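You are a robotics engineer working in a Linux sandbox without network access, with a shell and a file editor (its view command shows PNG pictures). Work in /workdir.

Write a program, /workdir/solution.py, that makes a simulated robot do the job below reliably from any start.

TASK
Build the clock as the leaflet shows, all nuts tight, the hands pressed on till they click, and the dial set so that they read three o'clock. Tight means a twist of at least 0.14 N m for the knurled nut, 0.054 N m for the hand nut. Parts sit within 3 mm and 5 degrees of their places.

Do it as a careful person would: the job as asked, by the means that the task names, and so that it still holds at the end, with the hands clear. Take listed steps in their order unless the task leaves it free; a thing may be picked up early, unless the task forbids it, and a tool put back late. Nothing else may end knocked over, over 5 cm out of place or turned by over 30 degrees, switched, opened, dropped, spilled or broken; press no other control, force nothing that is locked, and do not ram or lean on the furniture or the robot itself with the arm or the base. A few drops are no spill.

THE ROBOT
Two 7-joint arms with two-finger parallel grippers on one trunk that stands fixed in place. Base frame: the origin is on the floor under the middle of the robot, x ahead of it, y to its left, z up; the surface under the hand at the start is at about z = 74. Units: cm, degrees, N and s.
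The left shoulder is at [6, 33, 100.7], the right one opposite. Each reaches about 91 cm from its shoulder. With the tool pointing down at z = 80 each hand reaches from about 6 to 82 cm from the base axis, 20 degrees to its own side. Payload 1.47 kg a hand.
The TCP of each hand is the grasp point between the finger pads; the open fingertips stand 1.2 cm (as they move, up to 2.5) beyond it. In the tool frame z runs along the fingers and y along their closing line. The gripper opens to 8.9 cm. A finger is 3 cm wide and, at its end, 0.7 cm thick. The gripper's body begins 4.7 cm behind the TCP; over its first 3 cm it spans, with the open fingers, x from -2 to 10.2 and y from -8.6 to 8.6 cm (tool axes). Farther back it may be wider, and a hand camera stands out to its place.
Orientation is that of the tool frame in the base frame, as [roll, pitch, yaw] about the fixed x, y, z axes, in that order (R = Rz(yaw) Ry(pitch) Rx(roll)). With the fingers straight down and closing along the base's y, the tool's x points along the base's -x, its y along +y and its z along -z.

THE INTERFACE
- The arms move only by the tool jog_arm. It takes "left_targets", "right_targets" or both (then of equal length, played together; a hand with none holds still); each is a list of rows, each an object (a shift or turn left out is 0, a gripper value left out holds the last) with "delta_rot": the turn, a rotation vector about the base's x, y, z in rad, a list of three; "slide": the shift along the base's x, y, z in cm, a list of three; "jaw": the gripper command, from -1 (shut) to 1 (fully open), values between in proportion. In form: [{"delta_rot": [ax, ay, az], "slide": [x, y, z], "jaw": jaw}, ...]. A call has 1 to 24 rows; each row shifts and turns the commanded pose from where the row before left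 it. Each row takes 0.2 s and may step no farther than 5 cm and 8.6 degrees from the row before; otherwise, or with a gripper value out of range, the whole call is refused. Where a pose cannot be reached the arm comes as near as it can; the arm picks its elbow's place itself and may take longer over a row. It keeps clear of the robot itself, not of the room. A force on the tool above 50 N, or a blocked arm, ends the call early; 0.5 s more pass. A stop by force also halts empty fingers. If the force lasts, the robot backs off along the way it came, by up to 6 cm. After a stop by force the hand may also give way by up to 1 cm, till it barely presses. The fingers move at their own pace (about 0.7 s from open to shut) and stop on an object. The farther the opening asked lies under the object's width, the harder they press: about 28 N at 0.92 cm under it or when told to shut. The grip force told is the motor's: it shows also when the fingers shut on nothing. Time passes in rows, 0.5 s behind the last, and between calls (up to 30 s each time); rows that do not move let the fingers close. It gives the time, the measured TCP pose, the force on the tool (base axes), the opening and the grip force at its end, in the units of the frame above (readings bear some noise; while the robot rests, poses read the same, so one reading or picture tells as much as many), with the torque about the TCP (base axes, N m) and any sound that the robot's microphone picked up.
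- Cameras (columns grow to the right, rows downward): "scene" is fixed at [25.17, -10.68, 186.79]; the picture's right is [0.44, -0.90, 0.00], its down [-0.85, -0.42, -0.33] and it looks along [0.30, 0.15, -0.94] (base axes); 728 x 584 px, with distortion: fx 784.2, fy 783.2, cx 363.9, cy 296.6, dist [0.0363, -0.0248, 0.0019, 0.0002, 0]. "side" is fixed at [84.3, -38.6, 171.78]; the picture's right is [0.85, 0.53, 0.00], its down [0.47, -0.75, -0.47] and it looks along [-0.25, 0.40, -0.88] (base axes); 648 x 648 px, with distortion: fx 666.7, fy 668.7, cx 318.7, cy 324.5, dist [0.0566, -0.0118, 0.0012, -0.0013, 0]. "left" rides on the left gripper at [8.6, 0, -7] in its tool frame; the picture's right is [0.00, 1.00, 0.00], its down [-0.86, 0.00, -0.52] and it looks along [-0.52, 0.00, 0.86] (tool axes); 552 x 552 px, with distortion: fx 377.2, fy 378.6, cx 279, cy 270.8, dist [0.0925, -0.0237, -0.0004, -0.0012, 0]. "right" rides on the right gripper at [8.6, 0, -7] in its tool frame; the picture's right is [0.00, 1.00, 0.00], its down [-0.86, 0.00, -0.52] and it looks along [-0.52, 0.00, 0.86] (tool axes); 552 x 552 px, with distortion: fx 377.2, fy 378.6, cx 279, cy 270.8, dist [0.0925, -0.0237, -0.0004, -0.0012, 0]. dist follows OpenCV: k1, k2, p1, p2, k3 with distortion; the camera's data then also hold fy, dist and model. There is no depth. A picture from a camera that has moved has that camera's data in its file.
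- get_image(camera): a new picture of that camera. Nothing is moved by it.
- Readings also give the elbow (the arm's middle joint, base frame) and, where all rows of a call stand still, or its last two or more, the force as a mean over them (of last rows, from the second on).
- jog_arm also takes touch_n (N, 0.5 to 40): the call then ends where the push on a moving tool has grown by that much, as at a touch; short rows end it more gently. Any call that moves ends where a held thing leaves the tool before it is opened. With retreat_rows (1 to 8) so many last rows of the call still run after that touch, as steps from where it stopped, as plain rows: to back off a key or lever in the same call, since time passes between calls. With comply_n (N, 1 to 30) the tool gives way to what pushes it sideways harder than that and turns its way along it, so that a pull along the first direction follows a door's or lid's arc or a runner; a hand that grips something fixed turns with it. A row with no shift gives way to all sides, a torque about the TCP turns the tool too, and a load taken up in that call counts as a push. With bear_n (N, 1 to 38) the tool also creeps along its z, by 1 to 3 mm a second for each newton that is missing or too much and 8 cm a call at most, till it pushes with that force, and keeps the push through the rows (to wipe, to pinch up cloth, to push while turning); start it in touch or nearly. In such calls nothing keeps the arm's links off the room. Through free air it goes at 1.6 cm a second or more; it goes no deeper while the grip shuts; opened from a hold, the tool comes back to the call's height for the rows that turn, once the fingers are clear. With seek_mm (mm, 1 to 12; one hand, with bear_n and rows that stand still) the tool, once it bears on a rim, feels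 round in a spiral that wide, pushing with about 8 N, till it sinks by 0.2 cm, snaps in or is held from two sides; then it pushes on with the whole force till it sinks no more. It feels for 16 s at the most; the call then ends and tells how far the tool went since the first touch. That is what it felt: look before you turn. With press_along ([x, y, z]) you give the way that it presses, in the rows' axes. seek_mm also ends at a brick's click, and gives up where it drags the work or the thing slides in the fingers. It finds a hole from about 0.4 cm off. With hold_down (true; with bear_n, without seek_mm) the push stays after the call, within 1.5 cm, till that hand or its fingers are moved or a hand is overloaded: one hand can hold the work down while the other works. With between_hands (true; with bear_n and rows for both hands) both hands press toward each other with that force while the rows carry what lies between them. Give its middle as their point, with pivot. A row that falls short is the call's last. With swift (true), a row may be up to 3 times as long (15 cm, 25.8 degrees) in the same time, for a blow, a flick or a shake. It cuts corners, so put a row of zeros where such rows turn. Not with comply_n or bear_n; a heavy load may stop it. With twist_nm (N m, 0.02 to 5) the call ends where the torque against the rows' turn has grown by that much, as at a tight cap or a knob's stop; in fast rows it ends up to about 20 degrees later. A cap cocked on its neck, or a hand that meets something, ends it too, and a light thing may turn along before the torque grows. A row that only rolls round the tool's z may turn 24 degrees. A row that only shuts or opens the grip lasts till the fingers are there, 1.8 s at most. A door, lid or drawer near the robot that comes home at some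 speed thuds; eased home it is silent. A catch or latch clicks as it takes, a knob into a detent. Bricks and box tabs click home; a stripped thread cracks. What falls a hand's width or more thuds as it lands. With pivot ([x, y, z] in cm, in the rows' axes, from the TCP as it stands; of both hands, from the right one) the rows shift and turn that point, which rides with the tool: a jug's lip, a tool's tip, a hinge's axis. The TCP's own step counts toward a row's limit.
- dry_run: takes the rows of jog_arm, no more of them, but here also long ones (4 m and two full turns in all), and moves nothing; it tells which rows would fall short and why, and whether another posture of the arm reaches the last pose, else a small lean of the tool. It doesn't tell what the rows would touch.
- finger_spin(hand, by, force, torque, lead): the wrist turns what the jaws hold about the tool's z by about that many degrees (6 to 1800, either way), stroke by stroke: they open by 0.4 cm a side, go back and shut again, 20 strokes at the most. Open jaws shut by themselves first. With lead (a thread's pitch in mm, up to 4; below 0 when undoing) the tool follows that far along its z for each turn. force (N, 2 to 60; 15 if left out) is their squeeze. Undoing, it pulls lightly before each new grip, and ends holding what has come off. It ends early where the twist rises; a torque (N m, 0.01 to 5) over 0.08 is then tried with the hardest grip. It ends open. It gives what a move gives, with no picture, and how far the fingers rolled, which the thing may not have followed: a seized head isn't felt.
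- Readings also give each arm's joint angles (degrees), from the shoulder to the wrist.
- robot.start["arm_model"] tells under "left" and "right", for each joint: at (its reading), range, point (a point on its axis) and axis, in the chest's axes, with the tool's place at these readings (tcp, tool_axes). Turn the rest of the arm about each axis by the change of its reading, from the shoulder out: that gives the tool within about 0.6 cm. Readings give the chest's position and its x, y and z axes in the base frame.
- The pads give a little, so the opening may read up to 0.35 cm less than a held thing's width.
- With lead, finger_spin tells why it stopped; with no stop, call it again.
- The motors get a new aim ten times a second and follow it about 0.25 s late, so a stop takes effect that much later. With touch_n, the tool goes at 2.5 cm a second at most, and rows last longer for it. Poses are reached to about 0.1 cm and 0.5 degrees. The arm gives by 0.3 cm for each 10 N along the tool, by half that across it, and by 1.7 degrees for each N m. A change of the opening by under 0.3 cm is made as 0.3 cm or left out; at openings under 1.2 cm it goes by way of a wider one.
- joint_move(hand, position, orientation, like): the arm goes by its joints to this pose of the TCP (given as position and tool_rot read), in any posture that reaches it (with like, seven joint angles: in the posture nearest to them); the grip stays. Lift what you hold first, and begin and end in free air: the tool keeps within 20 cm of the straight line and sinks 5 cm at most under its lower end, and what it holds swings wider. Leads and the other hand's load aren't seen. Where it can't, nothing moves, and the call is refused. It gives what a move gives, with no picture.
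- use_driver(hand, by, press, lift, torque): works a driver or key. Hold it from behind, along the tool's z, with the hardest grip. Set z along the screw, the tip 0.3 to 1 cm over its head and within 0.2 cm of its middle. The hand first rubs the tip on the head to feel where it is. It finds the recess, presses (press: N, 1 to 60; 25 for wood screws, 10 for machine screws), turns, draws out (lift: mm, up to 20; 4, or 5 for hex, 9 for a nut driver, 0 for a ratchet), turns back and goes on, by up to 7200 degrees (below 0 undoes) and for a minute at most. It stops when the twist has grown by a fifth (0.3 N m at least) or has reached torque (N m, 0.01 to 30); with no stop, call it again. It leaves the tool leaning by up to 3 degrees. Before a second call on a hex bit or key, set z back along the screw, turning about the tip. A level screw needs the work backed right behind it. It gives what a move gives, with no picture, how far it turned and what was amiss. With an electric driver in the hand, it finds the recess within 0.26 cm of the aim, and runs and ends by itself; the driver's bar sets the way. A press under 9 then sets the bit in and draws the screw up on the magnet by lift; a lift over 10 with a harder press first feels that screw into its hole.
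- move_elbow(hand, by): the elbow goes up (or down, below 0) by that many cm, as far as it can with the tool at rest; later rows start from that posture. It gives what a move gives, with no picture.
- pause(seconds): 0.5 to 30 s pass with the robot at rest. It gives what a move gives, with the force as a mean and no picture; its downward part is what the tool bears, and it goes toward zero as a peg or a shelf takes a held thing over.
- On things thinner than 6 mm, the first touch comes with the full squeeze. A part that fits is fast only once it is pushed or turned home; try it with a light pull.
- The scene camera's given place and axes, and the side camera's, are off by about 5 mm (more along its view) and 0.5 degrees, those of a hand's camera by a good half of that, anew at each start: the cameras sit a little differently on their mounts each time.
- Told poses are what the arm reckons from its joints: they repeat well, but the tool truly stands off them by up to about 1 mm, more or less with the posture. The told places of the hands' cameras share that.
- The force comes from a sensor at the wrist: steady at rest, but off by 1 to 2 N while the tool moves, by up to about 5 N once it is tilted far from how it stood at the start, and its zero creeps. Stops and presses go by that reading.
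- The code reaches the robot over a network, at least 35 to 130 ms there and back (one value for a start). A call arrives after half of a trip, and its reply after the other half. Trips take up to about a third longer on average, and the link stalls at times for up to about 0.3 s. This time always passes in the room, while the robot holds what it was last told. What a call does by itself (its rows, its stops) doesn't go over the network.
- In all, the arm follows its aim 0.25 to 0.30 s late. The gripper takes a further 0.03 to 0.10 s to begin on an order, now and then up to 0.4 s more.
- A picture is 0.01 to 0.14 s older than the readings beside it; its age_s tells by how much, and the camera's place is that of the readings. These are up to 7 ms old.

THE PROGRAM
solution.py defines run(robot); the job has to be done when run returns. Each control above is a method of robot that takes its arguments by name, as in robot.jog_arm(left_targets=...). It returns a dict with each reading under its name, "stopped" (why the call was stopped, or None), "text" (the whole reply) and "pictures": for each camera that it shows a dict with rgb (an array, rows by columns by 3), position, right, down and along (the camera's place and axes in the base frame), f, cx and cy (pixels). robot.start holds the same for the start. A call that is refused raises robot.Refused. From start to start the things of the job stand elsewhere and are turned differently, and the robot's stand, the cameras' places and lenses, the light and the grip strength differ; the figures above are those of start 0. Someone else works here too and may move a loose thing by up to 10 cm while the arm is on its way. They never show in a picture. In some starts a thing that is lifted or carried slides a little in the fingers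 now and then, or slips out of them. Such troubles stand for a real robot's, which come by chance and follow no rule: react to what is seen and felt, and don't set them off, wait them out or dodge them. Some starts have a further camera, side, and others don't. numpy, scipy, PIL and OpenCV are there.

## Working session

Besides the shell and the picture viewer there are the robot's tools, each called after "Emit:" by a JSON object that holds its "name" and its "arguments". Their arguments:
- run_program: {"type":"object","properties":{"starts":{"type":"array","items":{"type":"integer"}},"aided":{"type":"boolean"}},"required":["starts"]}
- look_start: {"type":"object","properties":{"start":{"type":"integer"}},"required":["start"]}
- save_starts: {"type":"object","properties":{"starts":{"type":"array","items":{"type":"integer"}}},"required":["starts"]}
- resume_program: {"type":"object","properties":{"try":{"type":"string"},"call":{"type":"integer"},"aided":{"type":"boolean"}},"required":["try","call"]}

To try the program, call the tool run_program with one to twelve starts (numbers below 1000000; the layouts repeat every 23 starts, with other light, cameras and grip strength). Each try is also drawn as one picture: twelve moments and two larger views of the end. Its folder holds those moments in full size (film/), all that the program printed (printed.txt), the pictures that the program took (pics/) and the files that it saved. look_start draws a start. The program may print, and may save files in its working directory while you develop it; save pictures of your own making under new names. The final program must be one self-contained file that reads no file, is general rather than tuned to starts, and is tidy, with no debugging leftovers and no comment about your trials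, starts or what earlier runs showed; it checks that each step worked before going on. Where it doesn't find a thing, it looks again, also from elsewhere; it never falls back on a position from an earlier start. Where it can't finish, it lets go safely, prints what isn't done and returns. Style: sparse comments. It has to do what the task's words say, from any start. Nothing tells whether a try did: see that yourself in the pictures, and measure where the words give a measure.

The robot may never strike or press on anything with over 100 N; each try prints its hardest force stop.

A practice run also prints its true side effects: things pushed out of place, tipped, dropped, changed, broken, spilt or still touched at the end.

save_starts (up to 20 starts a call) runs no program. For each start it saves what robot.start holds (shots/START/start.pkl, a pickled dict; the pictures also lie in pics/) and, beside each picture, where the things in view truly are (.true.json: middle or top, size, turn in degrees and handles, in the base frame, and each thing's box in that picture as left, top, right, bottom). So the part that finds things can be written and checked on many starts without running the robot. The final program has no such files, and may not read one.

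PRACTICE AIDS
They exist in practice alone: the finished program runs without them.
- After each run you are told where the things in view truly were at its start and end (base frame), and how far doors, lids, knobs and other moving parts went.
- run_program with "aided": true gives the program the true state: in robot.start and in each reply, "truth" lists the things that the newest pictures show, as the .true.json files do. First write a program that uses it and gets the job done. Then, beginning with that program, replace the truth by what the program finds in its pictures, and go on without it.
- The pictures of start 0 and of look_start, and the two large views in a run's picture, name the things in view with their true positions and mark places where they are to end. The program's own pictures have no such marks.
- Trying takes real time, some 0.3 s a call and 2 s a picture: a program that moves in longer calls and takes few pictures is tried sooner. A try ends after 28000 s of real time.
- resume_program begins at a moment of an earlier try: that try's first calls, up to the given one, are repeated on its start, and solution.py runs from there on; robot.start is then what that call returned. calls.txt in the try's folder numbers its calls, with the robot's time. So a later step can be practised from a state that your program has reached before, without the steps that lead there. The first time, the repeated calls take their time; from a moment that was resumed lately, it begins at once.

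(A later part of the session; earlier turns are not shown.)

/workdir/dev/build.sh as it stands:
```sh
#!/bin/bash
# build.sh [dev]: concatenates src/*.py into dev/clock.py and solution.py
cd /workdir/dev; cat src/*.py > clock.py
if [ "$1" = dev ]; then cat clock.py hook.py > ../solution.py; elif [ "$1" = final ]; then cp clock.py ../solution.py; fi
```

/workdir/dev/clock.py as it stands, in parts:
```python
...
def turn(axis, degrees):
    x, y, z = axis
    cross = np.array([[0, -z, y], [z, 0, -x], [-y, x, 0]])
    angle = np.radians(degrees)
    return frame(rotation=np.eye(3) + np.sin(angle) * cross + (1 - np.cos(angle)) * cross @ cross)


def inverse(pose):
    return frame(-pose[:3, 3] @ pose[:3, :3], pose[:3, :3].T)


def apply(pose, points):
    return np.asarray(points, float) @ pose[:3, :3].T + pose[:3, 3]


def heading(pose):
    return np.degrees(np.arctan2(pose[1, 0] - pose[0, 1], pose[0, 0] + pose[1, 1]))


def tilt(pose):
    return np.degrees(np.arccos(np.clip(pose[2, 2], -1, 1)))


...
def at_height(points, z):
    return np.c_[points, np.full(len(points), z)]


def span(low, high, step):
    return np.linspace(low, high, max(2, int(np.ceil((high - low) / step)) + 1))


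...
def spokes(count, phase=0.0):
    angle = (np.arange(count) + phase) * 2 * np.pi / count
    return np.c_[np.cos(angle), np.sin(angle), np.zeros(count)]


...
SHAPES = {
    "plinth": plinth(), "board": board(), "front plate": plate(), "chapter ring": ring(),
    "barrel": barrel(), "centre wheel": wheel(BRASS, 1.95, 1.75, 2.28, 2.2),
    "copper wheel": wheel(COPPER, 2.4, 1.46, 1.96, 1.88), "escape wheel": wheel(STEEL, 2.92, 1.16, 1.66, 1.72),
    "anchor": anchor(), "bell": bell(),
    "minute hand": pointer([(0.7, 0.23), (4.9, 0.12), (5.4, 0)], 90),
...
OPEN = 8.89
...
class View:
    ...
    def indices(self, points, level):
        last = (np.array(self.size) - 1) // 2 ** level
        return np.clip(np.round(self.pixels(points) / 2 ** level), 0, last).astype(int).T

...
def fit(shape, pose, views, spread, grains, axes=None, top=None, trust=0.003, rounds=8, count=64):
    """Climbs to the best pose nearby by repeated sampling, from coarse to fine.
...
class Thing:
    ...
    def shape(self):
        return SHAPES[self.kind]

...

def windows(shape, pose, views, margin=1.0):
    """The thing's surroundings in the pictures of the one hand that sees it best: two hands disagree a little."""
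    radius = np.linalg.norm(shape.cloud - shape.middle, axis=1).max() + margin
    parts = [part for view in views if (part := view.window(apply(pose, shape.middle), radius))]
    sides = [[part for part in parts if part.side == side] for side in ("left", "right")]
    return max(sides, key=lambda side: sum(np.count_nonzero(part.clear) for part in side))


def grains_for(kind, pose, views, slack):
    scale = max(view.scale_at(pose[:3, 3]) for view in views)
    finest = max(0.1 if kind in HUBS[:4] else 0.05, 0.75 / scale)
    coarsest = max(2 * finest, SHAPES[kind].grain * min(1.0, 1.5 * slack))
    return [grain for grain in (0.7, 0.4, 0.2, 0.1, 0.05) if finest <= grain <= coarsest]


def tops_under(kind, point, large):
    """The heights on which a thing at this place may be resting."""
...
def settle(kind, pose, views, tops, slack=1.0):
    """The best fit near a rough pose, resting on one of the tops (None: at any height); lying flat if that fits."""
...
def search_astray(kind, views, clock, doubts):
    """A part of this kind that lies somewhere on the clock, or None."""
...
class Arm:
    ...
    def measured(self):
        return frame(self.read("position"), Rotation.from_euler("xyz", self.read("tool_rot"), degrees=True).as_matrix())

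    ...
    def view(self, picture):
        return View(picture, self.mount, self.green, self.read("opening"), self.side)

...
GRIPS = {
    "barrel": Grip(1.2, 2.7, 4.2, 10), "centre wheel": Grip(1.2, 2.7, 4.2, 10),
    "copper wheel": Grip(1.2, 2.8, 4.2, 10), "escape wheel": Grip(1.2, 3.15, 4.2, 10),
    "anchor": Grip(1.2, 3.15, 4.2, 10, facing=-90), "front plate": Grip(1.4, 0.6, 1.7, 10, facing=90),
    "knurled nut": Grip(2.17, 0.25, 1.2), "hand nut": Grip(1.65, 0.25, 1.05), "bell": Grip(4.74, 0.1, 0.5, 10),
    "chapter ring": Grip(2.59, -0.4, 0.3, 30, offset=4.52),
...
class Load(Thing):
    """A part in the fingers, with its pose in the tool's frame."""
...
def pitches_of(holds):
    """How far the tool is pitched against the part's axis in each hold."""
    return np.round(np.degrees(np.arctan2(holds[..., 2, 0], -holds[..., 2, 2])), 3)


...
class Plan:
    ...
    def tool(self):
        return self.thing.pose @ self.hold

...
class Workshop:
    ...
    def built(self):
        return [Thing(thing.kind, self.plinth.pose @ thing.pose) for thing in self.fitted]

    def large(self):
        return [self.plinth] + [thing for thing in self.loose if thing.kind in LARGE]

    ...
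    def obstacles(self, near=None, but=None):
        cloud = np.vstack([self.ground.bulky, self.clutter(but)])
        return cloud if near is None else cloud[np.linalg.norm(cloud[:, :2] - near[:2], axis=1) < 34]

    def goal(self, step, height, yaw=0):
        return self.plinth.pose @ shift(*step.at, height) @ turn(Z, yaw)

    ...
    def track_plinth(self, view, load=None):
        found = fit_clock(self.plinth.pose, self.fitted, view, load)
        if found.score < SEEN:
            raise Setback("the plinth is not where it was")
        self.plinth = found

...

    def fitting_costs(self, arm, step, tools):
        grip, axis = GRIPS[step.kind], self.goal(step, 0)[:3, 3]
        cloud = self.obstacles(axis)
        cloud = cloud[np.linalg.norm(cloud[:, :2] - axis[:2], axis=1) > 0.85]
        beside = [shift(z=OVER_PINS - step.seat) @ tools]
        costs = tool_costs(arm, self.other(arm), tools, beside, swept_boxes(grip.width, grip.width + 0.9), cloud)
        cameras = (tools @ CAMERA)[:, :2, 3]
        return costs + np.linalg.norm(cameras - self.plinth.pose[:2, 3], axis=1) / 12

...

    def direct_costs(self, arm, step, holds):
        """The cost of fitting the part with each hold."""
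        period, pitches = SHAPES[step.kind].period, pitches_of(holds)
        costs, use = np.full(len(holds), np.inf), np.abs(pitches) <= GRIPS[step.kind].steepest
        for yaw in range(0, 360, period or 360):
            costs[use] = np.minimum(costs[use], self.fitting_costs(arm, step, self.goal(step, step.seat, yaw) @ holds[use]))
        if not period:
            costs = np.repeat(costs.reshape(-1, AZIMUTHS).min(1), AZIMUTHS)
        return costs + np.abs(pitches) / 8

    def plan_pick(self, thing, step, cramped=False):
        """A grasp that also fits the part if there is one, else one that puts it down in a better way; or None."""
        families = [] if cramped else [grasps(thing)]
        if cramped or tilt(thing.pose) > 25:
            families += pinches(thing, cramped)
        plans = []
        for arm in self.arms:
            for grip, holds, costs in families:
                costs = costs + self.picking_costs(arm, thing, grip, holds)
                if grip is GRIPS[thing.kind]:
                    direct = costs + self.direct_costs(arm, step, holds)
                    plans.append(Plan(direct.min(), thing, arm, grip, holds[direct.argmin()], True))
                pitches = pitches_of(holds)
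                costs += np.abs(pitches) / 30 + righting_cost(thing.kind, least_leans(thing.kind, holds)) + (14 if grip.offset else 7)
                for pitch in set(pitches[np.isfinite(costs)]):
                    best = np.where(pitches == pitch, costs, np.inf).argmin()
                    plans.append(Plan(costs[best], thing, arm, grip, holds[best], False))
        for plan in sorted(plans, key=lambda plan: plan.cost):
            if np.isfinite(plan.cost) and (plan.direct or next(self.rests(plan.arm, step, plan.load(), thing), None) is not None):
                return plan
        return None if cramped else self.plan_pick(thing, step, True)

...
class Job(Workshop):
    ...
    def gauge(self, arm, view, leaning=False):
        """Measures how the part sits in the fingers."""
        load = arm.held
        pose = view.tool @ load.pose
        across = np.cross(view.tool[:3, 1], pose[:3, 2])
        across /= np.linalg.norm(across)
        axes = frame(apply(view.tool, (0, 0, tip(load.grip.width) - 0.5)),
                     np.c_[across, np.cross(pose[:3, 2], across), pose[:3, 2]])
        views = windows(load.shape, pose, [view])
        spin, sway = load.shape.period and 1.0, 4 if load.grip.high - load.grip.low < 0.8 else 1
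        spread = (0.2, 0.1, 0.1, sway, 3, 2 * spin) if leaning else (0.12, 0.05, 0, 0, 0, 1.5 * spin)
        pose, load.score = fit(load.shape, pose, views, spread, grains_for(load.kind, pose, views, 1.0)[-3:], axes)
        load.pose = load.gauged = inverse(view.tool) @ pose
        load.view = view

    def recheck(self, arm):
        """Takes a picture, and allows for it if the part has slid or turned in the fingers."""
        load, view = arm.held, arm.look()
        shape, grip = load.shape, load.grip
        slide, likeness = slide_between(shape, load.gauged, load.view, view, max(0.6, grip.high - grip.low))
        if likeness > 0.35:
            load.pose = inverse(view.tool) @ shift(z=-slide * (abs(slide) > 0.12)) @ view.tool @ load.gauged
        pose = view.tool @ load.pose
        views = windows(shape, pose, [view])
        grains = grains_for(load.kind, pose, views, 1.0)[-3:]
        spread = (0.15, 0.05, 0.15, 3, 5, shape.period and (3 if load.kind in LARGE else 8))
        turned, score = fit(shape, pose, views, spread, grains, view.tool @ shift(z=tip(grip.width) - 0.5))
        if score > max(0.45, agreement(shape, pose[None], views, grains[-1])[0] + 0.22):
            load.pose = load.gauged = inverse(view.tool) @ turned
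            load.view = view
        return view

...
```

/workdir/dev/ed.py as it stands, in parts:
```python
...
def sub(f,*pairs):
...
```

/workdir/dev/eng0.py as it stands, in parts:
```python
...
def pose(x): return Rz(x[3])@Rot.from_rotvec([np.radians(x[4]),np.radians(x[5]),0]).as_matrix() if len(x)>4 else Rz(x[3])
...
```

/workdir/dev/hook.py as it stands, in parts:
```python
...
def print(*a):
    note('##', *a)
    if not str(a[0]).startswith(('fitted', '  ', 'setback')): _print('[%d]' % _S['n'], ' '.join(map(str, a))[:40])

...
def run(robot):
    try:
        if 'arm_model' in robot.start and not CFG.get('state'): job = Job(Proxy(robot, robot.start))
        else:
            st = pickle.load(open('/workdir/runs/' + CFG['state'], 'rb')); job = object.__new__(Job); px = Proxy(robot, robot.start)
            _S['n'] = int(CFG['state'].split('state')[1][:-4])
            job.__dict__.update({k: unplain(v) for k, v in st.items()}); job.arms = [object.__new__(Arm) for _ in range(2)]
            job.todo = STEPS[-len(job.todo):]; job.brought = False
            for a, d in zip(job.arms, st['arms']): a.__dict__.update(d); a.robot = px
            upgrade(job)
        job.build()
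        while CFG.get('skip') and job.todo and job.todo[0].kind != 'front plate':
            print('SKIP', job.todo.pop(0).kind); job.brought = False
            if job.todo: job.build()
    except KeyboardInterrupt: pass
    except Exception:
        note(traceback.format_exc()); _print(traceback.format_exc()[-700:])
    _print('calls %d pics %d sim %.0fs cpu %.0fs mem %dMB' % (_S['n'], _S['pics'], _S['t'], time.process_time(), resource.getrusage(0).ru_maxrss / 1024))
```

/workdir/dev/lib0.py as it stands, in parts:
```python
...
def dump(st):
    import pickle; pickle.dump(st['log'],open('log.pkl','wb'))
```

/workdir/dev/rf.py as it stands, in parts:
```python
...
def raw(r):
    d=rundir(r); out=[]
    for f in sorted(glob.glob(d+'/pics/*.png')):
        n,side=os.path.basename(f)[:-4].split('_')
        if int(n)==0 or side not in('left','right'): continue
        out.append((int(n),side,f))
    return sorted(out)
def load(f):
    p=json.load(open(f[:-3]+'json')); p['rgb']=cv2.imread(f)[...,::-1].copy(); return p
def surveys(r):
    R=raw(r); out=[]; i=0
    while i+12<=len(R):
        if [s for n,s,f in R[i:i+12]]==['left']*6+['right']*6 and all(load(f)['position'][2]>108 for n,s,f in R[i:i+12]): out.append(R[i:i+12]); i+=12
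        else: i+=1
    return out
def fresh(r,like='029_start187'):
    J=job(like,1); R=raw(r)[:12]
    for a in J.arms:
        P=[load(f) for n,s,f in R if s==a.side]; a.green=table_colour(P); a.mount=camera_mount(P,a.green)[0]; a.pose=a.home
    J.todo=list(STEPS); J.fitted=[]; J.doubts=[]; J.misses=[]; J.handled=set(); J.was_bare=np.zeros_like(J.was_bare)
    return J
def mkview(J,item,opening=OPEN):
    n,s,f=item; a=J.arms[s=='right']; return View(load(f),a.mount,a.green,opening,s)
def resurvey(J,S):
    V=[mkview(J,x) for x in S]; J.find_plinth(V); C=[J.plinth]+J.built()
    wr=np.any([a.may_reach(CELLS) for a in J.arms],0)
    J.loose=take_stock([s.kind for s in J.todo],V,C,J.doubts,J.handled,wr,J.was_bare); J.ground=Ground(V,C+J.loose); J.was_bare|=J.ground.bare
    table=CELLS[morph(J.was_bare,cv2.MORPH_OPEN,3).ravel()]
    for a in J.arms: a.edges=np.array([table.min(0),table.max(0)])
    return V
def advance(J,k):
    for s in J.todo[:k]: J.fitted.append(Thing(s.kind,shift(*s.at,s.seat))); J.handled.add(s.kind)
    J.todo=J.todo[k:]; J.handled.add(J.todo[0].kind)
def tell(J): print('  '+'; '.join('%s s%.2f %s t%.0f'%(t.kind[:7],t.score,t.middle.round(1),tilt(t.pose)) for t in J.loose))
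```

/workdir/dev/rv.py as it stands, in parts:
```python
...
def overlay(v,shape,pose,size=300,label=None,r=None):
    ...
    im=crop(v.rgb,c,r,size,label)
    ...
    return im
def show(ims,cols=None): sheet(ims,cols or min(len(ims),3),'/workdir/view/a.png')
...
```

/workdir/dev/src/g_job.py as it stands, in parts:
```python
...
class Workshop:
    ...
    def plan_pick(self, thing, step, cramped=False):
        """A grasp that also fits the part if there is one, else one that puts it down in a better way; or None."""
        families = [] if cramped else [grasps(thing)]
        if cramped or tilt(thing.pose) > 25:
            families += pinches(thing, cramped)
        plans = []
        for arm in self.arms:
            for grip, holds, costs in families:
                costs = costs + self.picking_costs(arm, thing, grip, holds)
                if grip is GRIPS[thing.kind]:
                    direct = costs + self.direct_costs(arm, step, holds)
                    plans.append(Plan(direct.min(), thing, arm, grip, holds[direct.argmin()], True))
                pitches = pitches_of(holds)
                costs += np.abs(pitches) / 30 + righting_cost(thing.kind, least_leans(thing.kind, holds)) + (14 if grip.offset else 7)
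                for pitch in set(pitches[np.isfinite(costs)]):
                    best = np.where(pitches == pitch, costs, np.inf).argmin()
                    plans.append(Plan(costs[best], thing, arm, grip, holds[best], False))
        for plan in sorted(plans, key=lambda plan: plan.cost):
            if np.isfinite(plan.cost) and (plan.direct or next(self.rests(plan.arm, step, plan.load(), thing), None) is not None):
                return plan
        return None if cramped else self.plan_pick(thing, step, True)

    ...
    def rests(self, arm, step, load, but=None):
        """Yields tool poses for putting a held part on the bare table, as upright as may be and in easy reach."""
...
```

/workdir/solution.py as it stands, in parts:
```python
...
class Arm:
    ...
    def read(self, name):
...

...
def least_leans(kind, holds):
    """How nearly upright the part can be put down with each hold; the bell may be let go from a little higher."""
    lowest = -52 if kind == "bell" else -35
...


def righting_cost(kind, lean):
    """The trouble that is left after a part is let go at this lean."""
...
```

```bash
cd /workdir/dev; cat ed.py; python - <<'E'
from ed import sub
sub('d','''def windows(shape, pose, views, margin=1.0):''','''def numerals_off(pose, view):
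    """By how much the ring's pose must turn, up to half an hour either way, for its hours to fall on the numerals."""
    band = at_height(np.vstack([spokes(240)[:, :2] * radius for radius in span(4.1, 4.9, 0.1)]), 0.3)
    u, v = view.indices(apply(pose, band), 0)
    seen = view.clear[v, u].reshape(-1, 240).all(0)
    if seen.sum() < 60:
        return 0.0
    shade = np.log(view.rgb[v, u, 1] + 8.0).reshape(-1, 240).mean(0)[seen]
    hours = (spokes(240)[seen] @ (1, 1j, 0)) ** 12
    return np.degrees(np.angle((shade.mean() - shade) @ hours)) / 12


def windows(shape, pose, views, margin=1.0):''')
sub('g','''        pose, load.score = fit(load.shape, pose, views, spread, grains_for(load.kind, pose, views, 1.0)[-3:], axes)
        load.pose''','''        grains = grains_for(load.kind, pose, views, 1.0)[-3:]
        pose, load.score = fit(load.shape, pose, views, spread, grains, axes)
        if load.kind == "chapter ring" and abs(off := numerals_off(pose, view)) > 3.5:
            pose, load.score = fit(load.shape, pose @ turn(Z, off), views, (0.1, 0.1, 0, 0, 0, 1), grains[-2:])
        load.pose''',
'''    def fitting_costs(self, arm, step, tools):
        grip, axis = GRIPS[step.kind], self.goal(step, 0)[:3, 3]
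        cloud = self.obstacles(axis)''','''    def fitting_costs(self, arm, step, tools, but=None):
        grip, axis = GRIPS[step.kind], self.goal(step, 0)[:3, 3]
        cloud = self.obstacles(axis, but)''',
'''    def direct_costs(self, arm, step, holds):
        """The cost of fitting the part with each hold."""
        period, pitches = SHAPES[step.kind].period, pitches_of(holds)''','''    def direct_costs(self, arm, step, thing, holds):
        """The cost of fitting the part with each hold."""
        period, pitches = thing.shape.period, pitches_of(holds)''',
'''            costs[use] = np.minimum(costs[use], self.fitting_costs(arm, step, self.goal(step, step.seat, yaw) @ holds[use]))
''','''            tools = self.goal(step, step.seat, yaw) @ holds[use]
            costs[use] = np.minimum(costs[use], self.fitting_costs(arm, step, tools, thing))
''','self.direct_costs(arm, step, holds)','self.direct_costs(arm, step, thing, holds)')
E
./build.sh; grep -n "def spokes" -A5 src/*.py
cat > w29.py <<'E'
from rf import *
r='030_start211'; R=raw(r); S=surveys(r); J=fresh(r); resurvey(J,S[0]); advance(J,10); D={x[0]:x for x in R}; k='chapter ring'; sh=SHAPES[k]; st=J.todo[0]
V=resurvey(J,S[3]); t=[t for t in J.loose if t.kind==k][0]
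for n,w in((453,OPEN),(455,4.09)):
    V=[mkview(J,D[n],w)]; t=settle(k,t.pose,V,tops_under(k,t.middle,J.large()),.6); print(heading(t.pose),numerals_off(t.pose,V[0]))
v=mkview(J,D[459],2.59); arm=J.arms[v.side=='right']; arm.held=Load(k,inverse(v.tool)@t.pose,grip=GRIPS[k]); print(arm.held.pose[:3,3],arm.held.pitch)
J.gauge(arm,v,True); p=v.tool@arm.held.pose; print(arm.held.score,p[:3,3],heading(p),tilt(p),numerals_off(p,v),arm.held.pose[:3,3]); ims=[overlay(v,sh,p,400)]
for n in (464,467):
    v=mkview(J,D[n],2.59); p=v.tool@arm.held.pose; print(n,numerals_off(p,v)); ims.append(overlay(v,sh,p,400))
show(ims); arm.held=None
resurvey(J,S[4]); V=[mkview(J,D[n]) for n in (520,523,525)]
for v in V: J.track_plinth(v)
f=search_astray(k,V,[J.plinth]+J.built(),[]); J.loose.append(f); p=J.plan_pick(f,st); print(p.cost,p.arm.side,p.direct,p.load().pitch,p.tool[:3,3])
E
OMP_NUM_THREADS=1 python w29.py
```

```text
import sys
def sub(f,*pairs):
    p='/workdir/dev/'+(f if '.' in f else 'src/'+{'a':'a_base','b':'b_shapes','c':'c_vision','d':'d_find','e':'e_arm','f':'f_plan','g':'g_job'}[f]+'.py'); s=open(p).read()
    for a,b in zip(pairs[::2],pairs[1::2]):
        if isinstance(a,tuple):
            i=s.index(a[0]); j=s.index(a[1],i+1) if a[1] else len(s); s=s[:i]+b+s[j:]
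        else:
            assert s.count(a)==1,(s.count(a),a); s=s.replace(a,b)
    open(p,'w').write(s)
src/b_shapes.py:104:def spokes(count, phase=0.0):
src/b_shapes.py-105-    angle = (np.arange(count) + phase) * 2 * np.pi / count
src/b_shapes.py-106-    return np.c_[np.cos(angle), np.sin(angle), np.zeros(count)]
src/b_shapes.py-107-
src/b_shapes.py-108-
src/b_shapes.py-109-def rectangle(x, y):
-103.94787972058079 -0.7098167869482156
-103.95619080292308 -0.20273959389553678
[0.81 4.52 2.07] 0.307
0.636610882389396 [ 66.34 -21.89  74.91] -112.56515498330057 8.870699952903573 -1.241393359861595 [0.07 4.51 1.93]
464 -0.6301620993589149
467 -0.60615236143647
5.1113674042049855 left True 10.0 [65.81  0.29 84.76]
```

View /workdir/view/a.png

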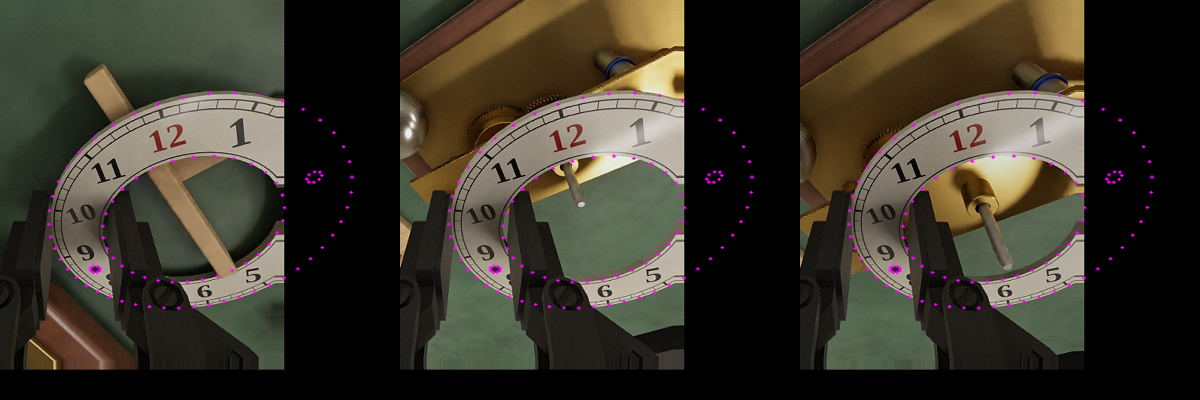

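```bash
cd /workdir/dev; cat > w30.py <<'E'
from rf import *
r='030_start211'; R=raw(r); S=surveys(r); J=fresh(r); resurvey(J,S[0]); advance(J,10); D={x[0]:x for x in R}; k='chapter ring'; st=J.todo[0]
resurvey(J,S[3]); resurvey(J,S[4]); V=[mkview(J,D[n]) for n in (520,523,525)]
for v in V: J.track_plinth(v)
f=search_astray(k,V,[J.plinth]+J.built(),[]); J.loose=[t for t in J.loose if t.kind!=k]+[f]; tell(J)
def plain(v):
    if isinstance(v, list): return [plain(x) for x in v]
    if isinstance(v, (Thing, Step, Ground)): return ('@', type(v).__name__, {k: plain(x) for k, x in v.__dict__.items()})
    return v
print([(a.side,a.shoulder) for a in J.arms])
pickle.dump({k: ([dict(a.__dict__, held=None) for a in v] if k == 'arms' else plain(v)) for k, v in J.__dict__.items()}, open('/workdir/runs/030_start211/state523.pkl', 'wb'))
E
OMP_NUM_THREADS=1 python w30.py; sed -n 512,527p ../runs/030_start211/calls.txt
python - <<'E'
from ed import sub
sub('hook.py',"a.__dict__.update(d); a.robot = px\n","a.__dict__.update(d); a.robot = px; a.reply = robot.start; a.pose = a.measured()\n")
E
echo '{"state": "030_start211/state523.pkl", "until": 11}' > cfg.json; ./build.sh dev
```

```text
  board s0.58 [60.5 26.4 75. ] t0; hour ha s0.70 [81.5 29.4 74.5] t0; minute  s0.65 [37.5 12.9 74.5] t0; hand nu s1.09 [ 77.1 -15.3  74.5] t0; chapter s0.83 [61.9 -2.  82.8] t0
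[('left', array([ 6.  , 33.02])), ('right', array([  6.02, -32.98]))]
512 1233.1 s get_image
513 1235.2 s joint_move
514 1235.3 s get_image
515 1236.8 s joint_move
516 1236.8 s get_image
517 1238.8 s joint_move
518 1250.5 s joint_move
519 1250.5 s get_image
520 1252.8 s joint_move
521 1252.9 s get_image
522 1255.0 s joint_move
523 1255.1 s get_image
524 1263.1 s joint_move
525 1264.5 s jog_arm
526 1268.5 s jog_arm
527 1268.6 s get_image
```

Emit:
{"name": "resume_program", "arguments": {"try": "030_start211", "call": 523}}

```text
start 211: the program ran to its end; ended at 1297 s after 28 calls; force stops 0; side effects: none; picture: runs/031_start211/film.png
truly, at the start (base frame, cm): clock plinth middle [63.7, -2.5, 79.7], turned -95.0 degrees; spring barrel middle [54.0, 39.4, 76.6], turned 108.0 degrees; centre wheel middle [74.7, 18.3, 76.1], turned -175.0 degrees; copper wheel middle [47.6, 0.4, 76.1], turned -84.0 degrees; escape wheel middle [74.9, 32.4, 76.1], turned -9.0 degrees; clock anchor middle [62.0, 16.2, 77.1], turned -121.0 degrees; front plate middle [67.2, -50.9, 74.8], turned 73.0 degrees; chapter ring middle [68.3, -26.5, 75.5], turned -113.0 degrees; clock bell middle [50.3, 9.5, 74.9], turned 22.0 degrees; knurled nut middle [65.3, 48.0, 74.6], turned 176.0 degrees; knurled nut middle [52.1, -15.2, 74.6], turned -124.0 degrees; hour hand middle [80.5, 28.2, 74.5], turned -121.0 degrees; minute hand middle [36.3, 10.9, 74.5], turned 154.0 degrees; hand nut middle [77.2, -15.6, 74.5], turned -103.0 degrees; knurled nut middle [63.7, -43.7, 74.6], turned -143.0 degrees; wheel board middle [60.2, 26.6, 75.2], turned -92.0 degrees
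truly, at the end (base frame, cm): clock plinth middle [63.6, -2.5, 79.7], turned -95.0 degrees; spring barrel middle [62.4, 1.1, 78.6], turned -58.0 degrees; centre wheel middle [62.0, -2.4, 78.6], turned -91.0 degrees; copper wheel middle [59.9, -4.4, 78.6], turned 9.0 degrees; escape wheel middle [60.8, -7.0, 78.6], turned 82.0 degrees; clock anchor middle [63.2, -7.2, 78.6], turned -94.0 degrees; front plate middle [62.1, -2.3, 81.6], turned 85.0 degrees; chapter ring middle [62.1, -2.4, 82.1], turned -94.0 degrees; clock bell middle [68.8, 5.8, 79.5], turned -4.0 degrees; knurled nut middle [68.8, 5.9, 81.0], turned 130.0 degrees; knurled nut middle [62.7, 5.4, 81.8], turned -176.0 degrees; hour hand middle [80.5, 28.2, 74.5], turned -121.0 degrees; minute hand middle [36.3, 10.9, 74.5], turned 154.0 degrees; hand nut middle [77.2, -15.6, 74.5], turned -103.0 degrees; knurled nut middle [61.4, -10.1, 81.8], turned -65.0 degrees; clock leaflet middle [92.9, -3.3, 87.3], turned -90.0 degrees
calls 551 pics 7 sim 1297s cpu 3s mem 164MB
```

```bash
cd /workdir; cut -c1-200 runs/031_start211/trace.txt; cat dev/cfg.json
```

```text
=== chapter ring (call 523, 0s, cpu 1)
plan_pick(0.7s): cost 5.1 left direct True w2.6+1.5 pitch 10 lean 10
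   .524 1258s joint r0  p[ 38.17 -46.96  99.53] F[ 0.1  0.9 -0.1] w8.87 J[-29, -46, -1, 160, 22, 40, -44]  
   .525 1261s joint l0  p[62.57  2.99 97.05] F[ 0.4  0.  -0.7] w8.87 J[25, 27, 2, 82, 6, 62, -36]  
   .526 1263s jog_a l4  p[64.88  1.95 95.59] F[ 0.6  0.3 -0.5] w8.87 J[25, 33, 2, 75, 5, 63, -36]  
   .527 1267s jog_a l17  p[64.83  1.94 95.61] F[ 0.6  0.1 -0.4] w8.87 J[14, 34, 18, 75, -5, 63, -120]  
   .528 pic left
   .529 1271s jog_a l17  p[64.87  2.05 95.59] F[ 0.6  0.3 -0.5] w8.87 J[25, 33, 1, 75, 6, 64, -36]  
   .530 pic left
track(0.1s): True s0.73 chapter ring at [62.07 -2.47 82.47] y-105 t0
   .531 1273s jog_a l5  p[65.62  0.56 89.2 ] F[ 0.5  0.2 -0.5] w4.08 J[26, 39, 2, 77, 6, 56, -35]  
   .532 pic left
track(0.1s): True s0.74 chapter ring at [62.07 -2.46 82.5 ] y-105 t0
   .533 1274s jog_a l2  p[65.68  0.47 88.15] F[ 0.6  0.3 -0.5] w4.08 J[26, 40, 2, 77, 5, 55, -35]  
   .534 1277s jog_a l9 {'touch_n': 7} p[65.99 -0.03 84.68] F[ 0.6  0.1 -0.5] w4.08 J[26, 43, 2, 77, 5, 51, -35]  
   .535 1278s jog_a l1  p[65.99 -0.02 84.67] F[ 0.6  0.2 -0.6] w2.52 J[26, 43, 2, 77, 5, 51, -35]  
   .536 pic left
gauge(0.1s): s0.57 inhand [-0.01  4.52  2.23] lean 10.0 chapter ring at [62.21 -2.69 82.48] y-103 t0
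   .537 1280s jog_a l6 {'touch_n': 8} p[66.02 -0.05 87.73] F[ 0.5  0.3 -1.4] w2.52 J[26, 41, 2, 75, 5, 55, -35]  
   .538 1281s jog_a l3  p[66.   -0.06 89.39] F[ 0.6  0.3 -1.2] w2.52 J[26, 40, 2, 74, 5, 57, -35]  
   .539 1283s jog_a l4  p[65.38  1.07 89.41] F[ 0.5  0.2 -1.2] w2.52 J[27, 37, 0, 79, 5, 54, -28]  
   .540 1284s jog_a l2  p[65.31  1.08 88.84] F[ 0.5  0.4 -0.9] w2.52 J[27, 37, 0, 80, 5, 54, -28]  
   .541 pic left
recheck(0.2s): slid 0.00 chapter ring at [61.92 -2.06 86.7 ] y-95 t0
track_plinth(0.1s): s0.55 plinth at [63.56 -2.67 74.04] y-95 t0
   .542 1285s jog_a l2  p[65.44  0.54 88.88] F[ 0.5  0.5 -1.3] w2.52 J[27, 38, 0, 79, 5, 54, -27]  
   .543 1287s jog_a l6 {'touch_n': 6} p[65.43  0.56 85.59] F[ 0.5  0.3 -1.2] w2.52 J[27, 40, 0, 81, 5, 50, -28]  
   .544 pic left
recheck(0.2s): slid 0.00 chapter ring at [62.07 -2.61 83.42] y-95 t0
track_plinth(0.1s): s0.52 plinth at [63.57 -2.68 74.  ] y-95 t0
   .545 1289s jog_a l4  p[65.44  0.59 84.91] F[ 0.4  0.5 -1.1] w2.52 J[27, 41, 0, 80, 5, 50, -28]  
   .546 1291s jog_a l7 {'comply_n': 2, 'bear_n': 3} p[65.43  0.6  84.15] F[0.4 0.5 1.2] w2.52 J[27, 42, 1, 81, 5, 49, -28]  
   .547 1292s jog_a l3 {'comply_n': 2, 'bear_n': 3} p[65.43  0.6  84.13] F[-0.1  0.8  3.1] w2.52 J[27, 42, 1, 81, 5, 49, -28]  
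lower(0.0s): True dz -0.04 off [-0.01  0.11]
   .548 1294s jog_a l1  p[65.42  0.62 84.11] F[ 0.6  0.3 -0.6] w3.54 J[27, 42, 1, 81, 5, 49, -28]  
   .549 1296s jog_a l5  p[65.5   0.63 86.  ] F[ 0.6  0.4 -0.8] w3.54 J[27, 40, 1, 80, 5, 52, -28]  
   .550 1297s jog_a l3  p[65.44  0.64 90.05] F[ 0.3  0.4 -1. ] w4.52 J[27, 38, 1, 77, 5, 57, -27]  
   .551 pic left
inspect(0.0s): s0.71 dz 0.04 yaw 0.3 chapter ring at [62.05 -2.53 82.04] y-94 t0
## fitted the chapter ring

=== hour hand (call 551, 1297s, cpu 3)
{"state": "030_start211/state523.pkl", "until": 11}
```

```bash
cd /workdir/dev; echo '{"nospin": true}' > cfg.json; ./build.sh final; awk 'length>130{print FILENAME": "FNR": "length}' ../solution.py; python -m pyflakes ../solution.py 2>&1 | head; python -c "
import ast,re
s=open('/workdir/solution.py').read(); t=ast.parse(s)
names=[n.name for n in ast.walk(t) if isinstance(n,(ast.FunctionDef,ast.ClassDef))]+[x.id for n in t.body if isinstance(n,ast.Assign) for tt in n.targets for x in ast.walk(tt) if isinstance(x,ast.Name)]
print([n for n in names if len(re.findall(r'\b'+n+r'\b',s))<2]); print(len(s.splitlines()))
"; grep -n "open(\|pickle\|truth\|import os" ../solution.py; cp ../solution.py old/final_032.py; mkdir -p old/v032; cp src/* old/v032/; df -h /workdir | tail -1
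```

```text
../solution.py: 1824: 134
python3.13: No module named pyflakes
['__post_init__']
2283
/dev/vda        252G   16G   66G  20% /
```

```bash
cd /workdir/dev; sed -n 1824p ../solution.py; python - <<'E'
from ed import sub
sub('g','''            if np.isfinite(plan.cost) and (plan.direct or next(self.rests(plan.arm, step, plan.load(), thing), None) is not None):
                return plan
''','''            if not np.isfinite(plan.cost):
                break
            if plan.direct or next(self.rests(plan.arm, step, plan.load(), thing), None) is not None:
                return plan
''') if 'rests(plan.arm' in open('/workdir/solution.py').read().splitlines()[1823] else None
E
grep -n "cost += np.abs(pitches) / 30\|costs += np.abs(pitches) / 30" src/g_job.py
```

```text
                costs += np.abs(pitches) / 30 + righting_cost(thing.kind, least_leans(thing.kind, holds)) + (14 if grip.offset else 7)
246:                costs += np.abs(pitches) / 30 + righting_cost(thing.kind, least_leans(thing.kind, holds)) + (14 if grip.offset else 7)
```

```bash
cd /workdir/dev; python - <<'E'
from ed import sub
sub('g','''                costs += np.abs(pitches) / 30 + righting_cost(thing.kind, least_leans(thing.kind, holds)) + (14 if grip.offset else 7)
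''','''                detour = (14 if grip.offset else 7) + righting_cost(thing.kind, least_leans(thing.kind, holds))
                costs += detour + np.abs(pitches) / 30
''')
E
./build.sh final; awk 'length>130{print FILENAME": "FNR": "length}' ../solution.py; OMP_NUM_THREADS=1 python w29.py | tail -1; cp ../solution.py old/final_032.py; cp src/* old/v032/
```

```text
5.1113674042049855 left True 10.0 [65.81  0.29 84.76]
```

Emit:
{"name": "run_program", "arguments": {"starts": [212,213,214,215,216,217]}}

```text
start 212: the program ran to its end; ended at 1323 s after 479 calls; force stops 0; side effects: none; picture: runs/032_start212/film.png
truly, at the start (base frame, cm): clock plinth middle [62.6, 8.5, 79.7], turned -90.0 degrees; spring barrel middle [68.2, 50.8, 76.1], turned 61.0 degrees; centre wheel middle [91.4, 36.0, 76.1], turned -140.0 degrees; copper wheel middle [54.0, 42.9, 77.1], turned -130.0 degrees; escape wheel middle [72.1, 30.9, 76.1], turned 31.0 degrees; clock anchor middle [47.2, 12.3, 76.1], turned -23.0 degrees; front plate middle [68.3, -37.1, 74.8], turned -39.0 degrees; chapter ring middle [71.2, -19.1, 75.5], turned -98.0 degrees; clock bell middle [76.1, 42.3, 74.9], turned 166.0 degrees; knurled nut middle [72.0, 36.5, 74.6], turned -25.0 degrees; knurled nut middle [62.2, -9.3, 74.6], turned 149.0 degrees; hour hand middle [79.5, 34.7, 74.5], turned 125.0 degrees; minute hand middle [78.5, 15.4, 74.5], turned -94.0 degrees; hand nut middle [75.2, 25.5, 74.5], turned -125.0 degrees; knurled nut middle [45.2, 0.6, 74.6], turned 62.0 degrees; plate rest middle [55.1, -18.5, 74.7], turned -90.0 degrees
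truly, at the end (base frame, cm): clock plinth middle [62.4, 8.5, 79.7], turned -90.0 degrees; spring barrel middle [61.0, 12.0, 78.6], turned -20.0 degrees; centre wheel middle [60.9, 8.5, 78.6], turned 90.0 degrees; copper wheel middle [58.9, 6.4, 78.6], turned -84.0 degrees; escape wheel middle [60.0, 3.8, 78.6], turned -9.0 degrees; clock anchor middle [62.4, 3.8, 78.6], turned -91.0 degrees; front plate middle [60.9, 8.4, 81.6], turned -91.0 degrees; chapter ring middle [60.9, 8.5, 82.1], turned -91.0 degrees; clock bell middle [67.0, 17.2, 79.5], turned 146.0 degrees; knurled nut middle [60.9, 0.7, 81.8], turned 36.0 degrees; knurled nut middle [67.0, 17.3, 81.0], turned 126.0 degrees; hour hand middle [60.9, 7.0, 83.0], turned -91.0 degrees; minute hand middle [63.3, 8.5, 84.0], turned -90.0 degrees; hand nut middle [60.9, 8.5, 85.1], turned -126.0 degrees; knurled nut middle [61.0, 16.3, 81.8], turned 13.0 degrees; wheel board middle [58.6, 34.4, 75.2], turned -98.0 degrees
truly, parts that move: casket lid turns from 0 (shut) to 100 (open) degrees: -0 at the start, -0 to -0 on the way, -0 at the end
fitted the barrel
fitted the centre wheel
fitted the copper wheel
fitted the escape wheel
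fitted the anchor
fitted the front plate
fitted the knurled nut
fitted the knurled nut
fitted the bell
fitted the knurled nut
fitted the chapter ring
fitted the hour hand
fitted the minute hand
fitted the hand nut
the clock is built

start 213: the program ran to its end; ended at 1594 s after 627 calls; force stops 0; side effects: none; picture: runs/032_start213/film.png
truly, at the start (base frame, cm): clock plinth middle [46.3, 6.6, 79.7], turned -80.0 degrees; spring barrel middle [63.8, 57.9, 76.1], turned 1.0 degrees; centre wheel middle [60.9, 5.8, 76.1], turned -2.0 degrees; copper wheel middle [73.6, 30.3, 76.1], turned -9.0 degrees; escape wheel middle [43.2, 28.3, 76.1], turned -79.0 degrees; clock anchor middle [38.5, 39.2, 76.1], turned 94.0 degrees; front plate middle [50.4, -30.8, 75.8], turned 135.0 degrees; chapter ring middle [62.6, -20.5, 75.5], turned -91.0 degrees; clock bell middle [70.0, 10.9, 74.9], turned 100.0 degrees; knurled nut middle [72.4, 18.6, 74.6], turned -35.0 degrees; knurled nut middle [60.7, -9.5, 74.6], turned -91.0 degrees; hour hand middle [78.9, 44.3, 74.5], turned -143.0 degrees; minute hand middle [79.5, 37.4, 74.5], turned 152.0 degrees; hand nut middle [73.2, -19.1, 74.5], turned -50.0 degrees; knurled nut middle [60.7, -1.2, 74.6], turned 92.0 degrees; plate rest middle [41.9, -23.6, 74.7], turned -70.0 degrees
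truly, at the end (base frame, cm): clock plinth middle [46.0, 6.4, 79.7], turned -79.0 degrees; spring barrel middle [43.9, 9.6, 78.6], turned -108.0 degrees; centre wheel middle [44.5, 6.1, 78.6], turned -80.0 degrees; copper wheel middle [43.0, 3.6, 78.6], turned 39.0 degrees; escape wheel middle [44.5, 1.3, 78.6], turned -69.0 degrees; clock anchor middle [46.9, 1.8, 78.6], turned -79.0 degrees; front plate middle [44.5, 6.2, 81.6], turned 100.0 degrees; chapter ring middle [44.5, 6.2, 82.1], turned -79.0 degrees; clock bell middle [48.9, 15.9, 79.5], turned 21.0 degrees; knurled nut middle [43.1, 13.8, 81.8], turned -49.0 degrees; knurled nut middle [48.8, 15.9, 81.0], turned 157.0 degrees; hour hand middle [44.8, 4.6, 83.0], turned -81.0 degrees; minute hand middle [46.9, 6.5, 84.0], turned -81.0 degrees; hand nut middle [44.5, 6.1, 85.1], turned -42.0 degrees; knurled nut middle [46.0, -1.5, 81.8], turned 148.0 degrees; wheel board middle [56.1, 36.0, 75.2], turned -90.0 degrees
truly, parts that move: casket lid turns from 0 (shut) to 100 (open) degrees: -0 at the start, -0 to -0 on the way, -0 at the end
fitted the barrel
fitted the centre wheel
fitted the copper wheel
setback: the escape wheel slipped out of the fingers
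fitted the escape wheel
fitted the anchor
fitted the front plate
setback: the fingers missed the knurled nut
fitted the knurled nut
fitted the knurled nut
fitted the bell
fitted the knurled nut
setback: the chapter ring slipped out of the fingers
fitted the chapter ring
setback: the hour hand slipped out of the fingers
fitted the hour hand
fitted the minute hand
fitted the hand nut
the clock is built

start 214: the program ran to its end; ended at 1512 s after 558 calls; force stops 0; side effects: none; picture: runs/032_start214/film.png
truly, at the start (base frame, cm): clock plinth middle [65.1, -11.1, 79.7], turned -63.0 degrees; spring barrel middle [61.5, 15.2, 77.1], turned 0.0 degrees; centre wheel middle [78.0, 19.0, 76.1], turned 174.0 degrees; copper wheel middle [56.0, 33.4, 76.1], turned 136.0 degrees; escape wheel middle [65.1, 29.3, 76.1], turned 123.0 degrees; clock anchor middle [75.6, 28.7, 76.1], turned 176.0 degrees; front plate middle [45.7, -35.2, 75.6], turned -15.0 degrees; chapter ring middle [68.6, -40.0, 75.5], turned -104.0 degrees; clock bell middle [47.6, 1.9, 74.9], turned 0.0 degrees; knurled nut middle [90.3, 18.1, 74.6], turned -101.0 degrees; knurled nut middle [50.0, -22.4, 74.6], turned -30.0 degrees; hour hand middle [77.2, 34.4, 74.5], turned 137.0 degrees; minute hand middle [37.1, 14.2, 74.5], turned 3.0 degrees; hand nut middle [76.9, -28.5, 74.5], turned -116.0 degrees; knurled nut middle [84.5, -40.4, 74.6], turned 2.0 degrees; plate rest middle [53.3, -38.1, 74.7], turned -76.0 degrees
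truly, at the end (base frame, cm): clock plinth middle [64.9, -11.0, 79.7], turned -62.0 degrees; spring barrel middle [62.0, -8.6, 78.6], turned -25.0 degrees; centre wheel middle [63.6, -11.7, 78.6], turned 105.0 degrees; copper wheel middle [62.8, -14.6, 78.6], turned -176.0 degrees; escape wheel middle [65.0, -16.3, 78.6], turned 31.0 degrees; clock anchor middle [67.1, -15.2, 78.6], turned -62.0 degrees; front plate middle [63.6, -11.7, 81.6], turned 118.0 degrees; chapter ring middle [63.6, -11.6, 82.1], turned -63.0 degrees; clock bell middle [64.9, -1.1, 79.5], turned -63.0 degrees; knurled nut middle [64.8, -1.1, 81.0], turned 111.0 degrees; knurled nut middle [67.2, -18.6, 81.8], turned 44.0 degrees; hour hand middle [64.3, -13.1, 83.0], turned -63.0 degrees; minute hand middle [65.7, -10.6, 84.0], turned -62.0 degrees; hand nut middle [63.6, -11.7, 85.1], turned -110.0 degrees; knurled nut middle [60.0, -4.8, 81.8], turned -140.0 degrees; plate rest middle [53.3, -38.1, 74.7], turned -76.0 degrees
truly, parts that move: casket lid turns from 0 (shut) to 100 (open) degrees: -0 at the start, -0 to -0 on the way, -0 at the end
fitted the barrel
fitted the centre wheel
fitted the copper wheel
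fitted the escape wheel
fitted the anchor
fitted the front plate
fitted the knurled nut
fitted the knurled nut
fitted the bell
fitted the knurled nut
fitted the chapter ring
fitted the hour hand
fitted the minute hand
fitted the hand nut
the clock is built

start 215: the program ran to its end; ended at 1329 s after 459 calls; force stops 0; side effects: none; picture: runs/032_start215/film.png
truly, at the start (base frame, cm): clock plinth middle [38.2, -5.3, 79.7], turned 90.0 degrees; spring barrel middle [68.7, 19.9, 76.1], turned 50.0 degrees; centre wheel middle [58.7, 18.1, 77.1], turned 8.0 degrees; copper wheel middle [57.1, 8.1, 76.1], turned 83.0 degrees; escape wheel middle [86.1, 27.1, 76.1], turned -153.0 degrees; clock anchor middle [56.4, 47.0, 76.1], turned 139.0 degrees; front plate middle [63.1, -4.5, 74.8], turned -1.0 degrees; chapter ring middle [66.7, -31.0, 75.5], turned -106.0 degrees; clock bell middle [71.5, 31.1, 74.9], turned 131.0 degrees; knurled nut middle [72.9, 46.1, 74.6], turned -9.0 degrees; knurled nut middle [72.1, 4.6, 74.6], turned 127.0 degrees; hour hand middle [65.0, 4.2, 74.5], turned 171.0 degrees; minute hand middle [66.0, 42.7, 74.5], turned -28.0 degrees; hand nut middle [67.1, -12.0, 74.5], turned 102.0 degrees; knurled nut middle [50.2, -10.5, 74.6], turned -86.0 degrees; wheel board middle [56.1, 26.0, 75.2], turned -90.0 degrees
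truly, at the end (base frame, cm): clock plinth middle [37.4, -5.1, 79.7], turned 89.0 degrees; spring barrel middle [38.9, -8.6, 78.6], turned -21.0 degrees; centre wheel middle [38.9, -5.2, 78.6], turned -83.0 degrees; copper wheel middle [41.0, -2.9, 78.6], turned 2.0 degrees; escape wheel middle [39.9, -0.5, 78.6], turned 116.0 degrees; clock anchor middle [37.4, -0.4, 78.6], turned 88.0 degrees; front plate middle [39.0, -5.1, 81.6], turned 89.0 degrees; chapter ring middle [39.0, -5.2, 82.1], turned 90.0 degrees; clock bell middle [32.9, -13.9, 79.5], turned 146.0 degrees; knurled nut middle [39.0, 2.7, 81.8], turned -146.0 degrees; knurled nut middle [32.8, -13.9, 81.0], turned -168.0 degrees; hour hand middle [38.9, -3.6, 83.0], turned 91.0 degrees; minute hand middle [36.5, -5.1, 84.0], turned 89.0 degrees; hand nut middle [38.9, -5.1, 85.1], turned 124.0 degrees; knurled nut middle [38.8, -12.9, 81.8], turned -55.0 degrees; plate rest middle [50.1, -28.5, 74.7], turned -90.0 degrees
truly, parts that move: casket lid turns from 0 (shut) to 100 (open) degrees: -0 at the start, -0 to -0 on the way, -0 at the end
fitted the barrel
fitted the centre wheel
fitted the copper wheel
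fitted the escape wheel
fitted the anchor
fitted the front plate
fitted the knurled nut
fitted the knurled nut
fitted the bell
fitted the knurled nut
fitted the chapter ring
fitted the hour hand
fitted the minute hand
fitted the hand nut
the clock is built

start 216: the program ran to its end; ended at 1374 s after 473 calls; force stops 0; side effects: none; picture: runs/032_start216/film.png
truly, at the start (base frame, cm): clock plinth middle [57.6, -11.5, 79.7], turned -90.0 degrees; spring barrel middle [60.9, 22.9, 77.1], turned 139.0 degrees; centre wheel middle [62.3, 35.2, 76.1], turned -23.0 degrees; copper wheel middle [38.1, 6.5, 76.1], turned -169.0 degrees; escape wheel middle [44.9, -14.4, 76.1], turned 93.0 degrees; clock anchor middle [71.1, -3.2, 76.1], turned 6.0 degrees; front plate middle [36.6, -25.9, 74.8], turned -90.0 degrees; chapter ring middle [61.7, -39.2, 75.5], turned -96.0 degrees; clock bell middle [38.3, 0.4, 74.9], turned 2.0 degrees; knurled nut middle [72.6, -15.6, 74.6], turned 143.0 degrees; knurled nut middle [78.1, -34.8, 74.6], turned 112.0 degrees; hour hand middle [45.0, 33.8, 74.5], turned -57.0 degrees; minute hand middle [29.9, 1.4, 74.5], turned -174.0 degrees; hand nut middle [68.3, -14.4, 74.5], turned 36.0 degrees; knurled nut middle [50.0, -53.3, 74.6], turned -125.0 degrees; wheel board middle [56.1, 16.0, 75.2], turned -90.0 degrees
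truly, at the end (base frame, cm): clock plinth middle [57.2, -11.7, 79.7], turned -91.0 degrees; spring barrel middle [55.8, -8.2, 78.6], turned 132.0 degrees; centre wheel middle [55.8, -11.7, 78.6], turned 36.0 degrees; copper wheel middle [53.7, -13.8, 78.6], turned -143.0 degrees; escape wheel middle [54.7, -16.4, 78.6], turned 171.0 degrees; clock anchor middle [57.2, -16.4, 78.6], turned -92.0 degrees; front plate middle [55.8, -11.7, 81.6], turned -92.0 degrees; chapter ring middle [55.8, -11.7, 82.1], turned -91.0 degrees; clock bell middle [61.9, -3.1, 79.5], turned -114.0 degrees; knurled nut middle [55.6, -19.5, 81.8], turned 70.0 degrees; knurled nut middle [61.9, -3.0, 81.0], turned -34.0 degrees; hour hand middle [55.7, -13.2, 83.0], turned -91.0 degrees; minute hand middle [58.1, -11.7, 84.0], turned -91.0 degrees; hand nut middle [55.7, -11.7, 85.1], turned 35.0 degrees; knurled nut middle [55.9, -3.9, 81.8], turned 176.0 degrees; plate rest middle [48.2, -38.8, 74.7], turned -74.0 degrees
setback: the barrel is not where it was seen
fitted the barrel
fitted the centre wheel
fitted the copper wheel
fitted the escape wheel
fitted the anchor
fitted the front plate
fitted the knurled nut
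fitted the knurled nut
fitted the bell
fitted the knurled nut
fitted the chapter ring
fitted the hour hand
fitted the minute hand
fitted the hand nut
the clock is built

start 217: the program ran to its end; ended at 1308 s after 455 calls; force stops 0; side effects: none; picture: runs/032_start217/film.png
truly, at the start (base frame, cm): clock plinth middle [57.3, -6.3, 79.7], turned -165.0 degrees; spring barrel middle [69.3, 44.3, 76.1], turned 95.0 degrees; centre wheel middle [75.6, 7.1, 76.1], turned 20.0 degrees; copper wheel middle [75.7, 29.6, 76.1], turned -101.0 degrees; escape wheel middle [36.5, 6.0, 76.1], turned -80.0 degrees; clock anchor middle [51.6, 18.8, 76.1], turned -86.0 degrees; front plate middle [44.3, -37.5, 74.8], turned 140.0 degrees; chapter ring middle [60.3, -29.6, 75.5], turned -111.0 degrees; clock bell middle [84.6, 33.0, 74.9], turned -19.0 degrees; knurled nut middle [76.6, 40.0, 74.6], turned -60.0 degrees; knurled nut middle [71.5, -31.7, 74.6], turned 118.0 degrees; hour hand middle [44.6, 15.3, 74.5], turned -113.0 degrees; minute hand middle [41.1, 43.3, 74.5], turned 5.0 degrees; hand nut middle [75.9, -33.6, 74.5], turned 46.0 degrees; knurled nut middle [53.3, -44.4, 74.6], turned 85.0 degrees; wheel board middle [61.1, 26.0, 75.2], turned -90.0 degrees
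truly, at the end (base frame, cm): clock plinth middle [57.1, -6.2, 79.7], turned -165.0 degrees; spring barrel middle [60.2, -3.9, 78.6], turned 91.0 degrees; centre wheel middle [56.7, -4.8, 78.6], turned 22.0 degrees; copper wheel middle [54.1, -3.4, 78.6], turned -101.0 degrees; escape wheel middle [52.0, -5.1, 78.6], turned 13.0 degrees; clock anchor middle [52.6, -7.5, 78.6], turned -166.0 degrees; front plate middle [56.8, -4.8, 81.6], turned -166.0 degrees; chapter ring middle [56.8, -4.7, 82.1], turned -165.0 degrees; clock bell middle [66.9, -8.3, 79.5], turned 96.0 degrees; knurled nut middle [64.3, -2.8, 81.8], turned 128.0 degrees; knurled nut middle [49.2, -6.8, 81.8], turned 90.0 degrees; hour hand middle [55.3, -5.2, 83.0], turned -165.0 degrees; minute hand middle [57.4, -7.1, 84.0], turned -165.0 degrees; hand nut middle [56.8, -4.8, 85.1], turned -27.0 degrees; knurled nut middle [66.8, -8.3, 81.0], turned -147.0 degrees; plate rest middle [47.1, -26.4, 74.7], turned -97.0 degrees
truly, parts that move: casket lid turns from 0 (shut) to 100 (open) degrees: -0 at the start, -0 to -0 on the way, -0 at the end
fitted the barrel
fitted the centre wheel
fitted the copper wheel
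fitted the escape wheel
fitted the anchor
fitted the front plate
fitted the knurled nut
fitted the knurled nut
fitted the bell
fitted the knurled nut
fitted the chapter ring
fitted the hour hand
fitted the minute hand
fitted the hand nut
the clock is built
```

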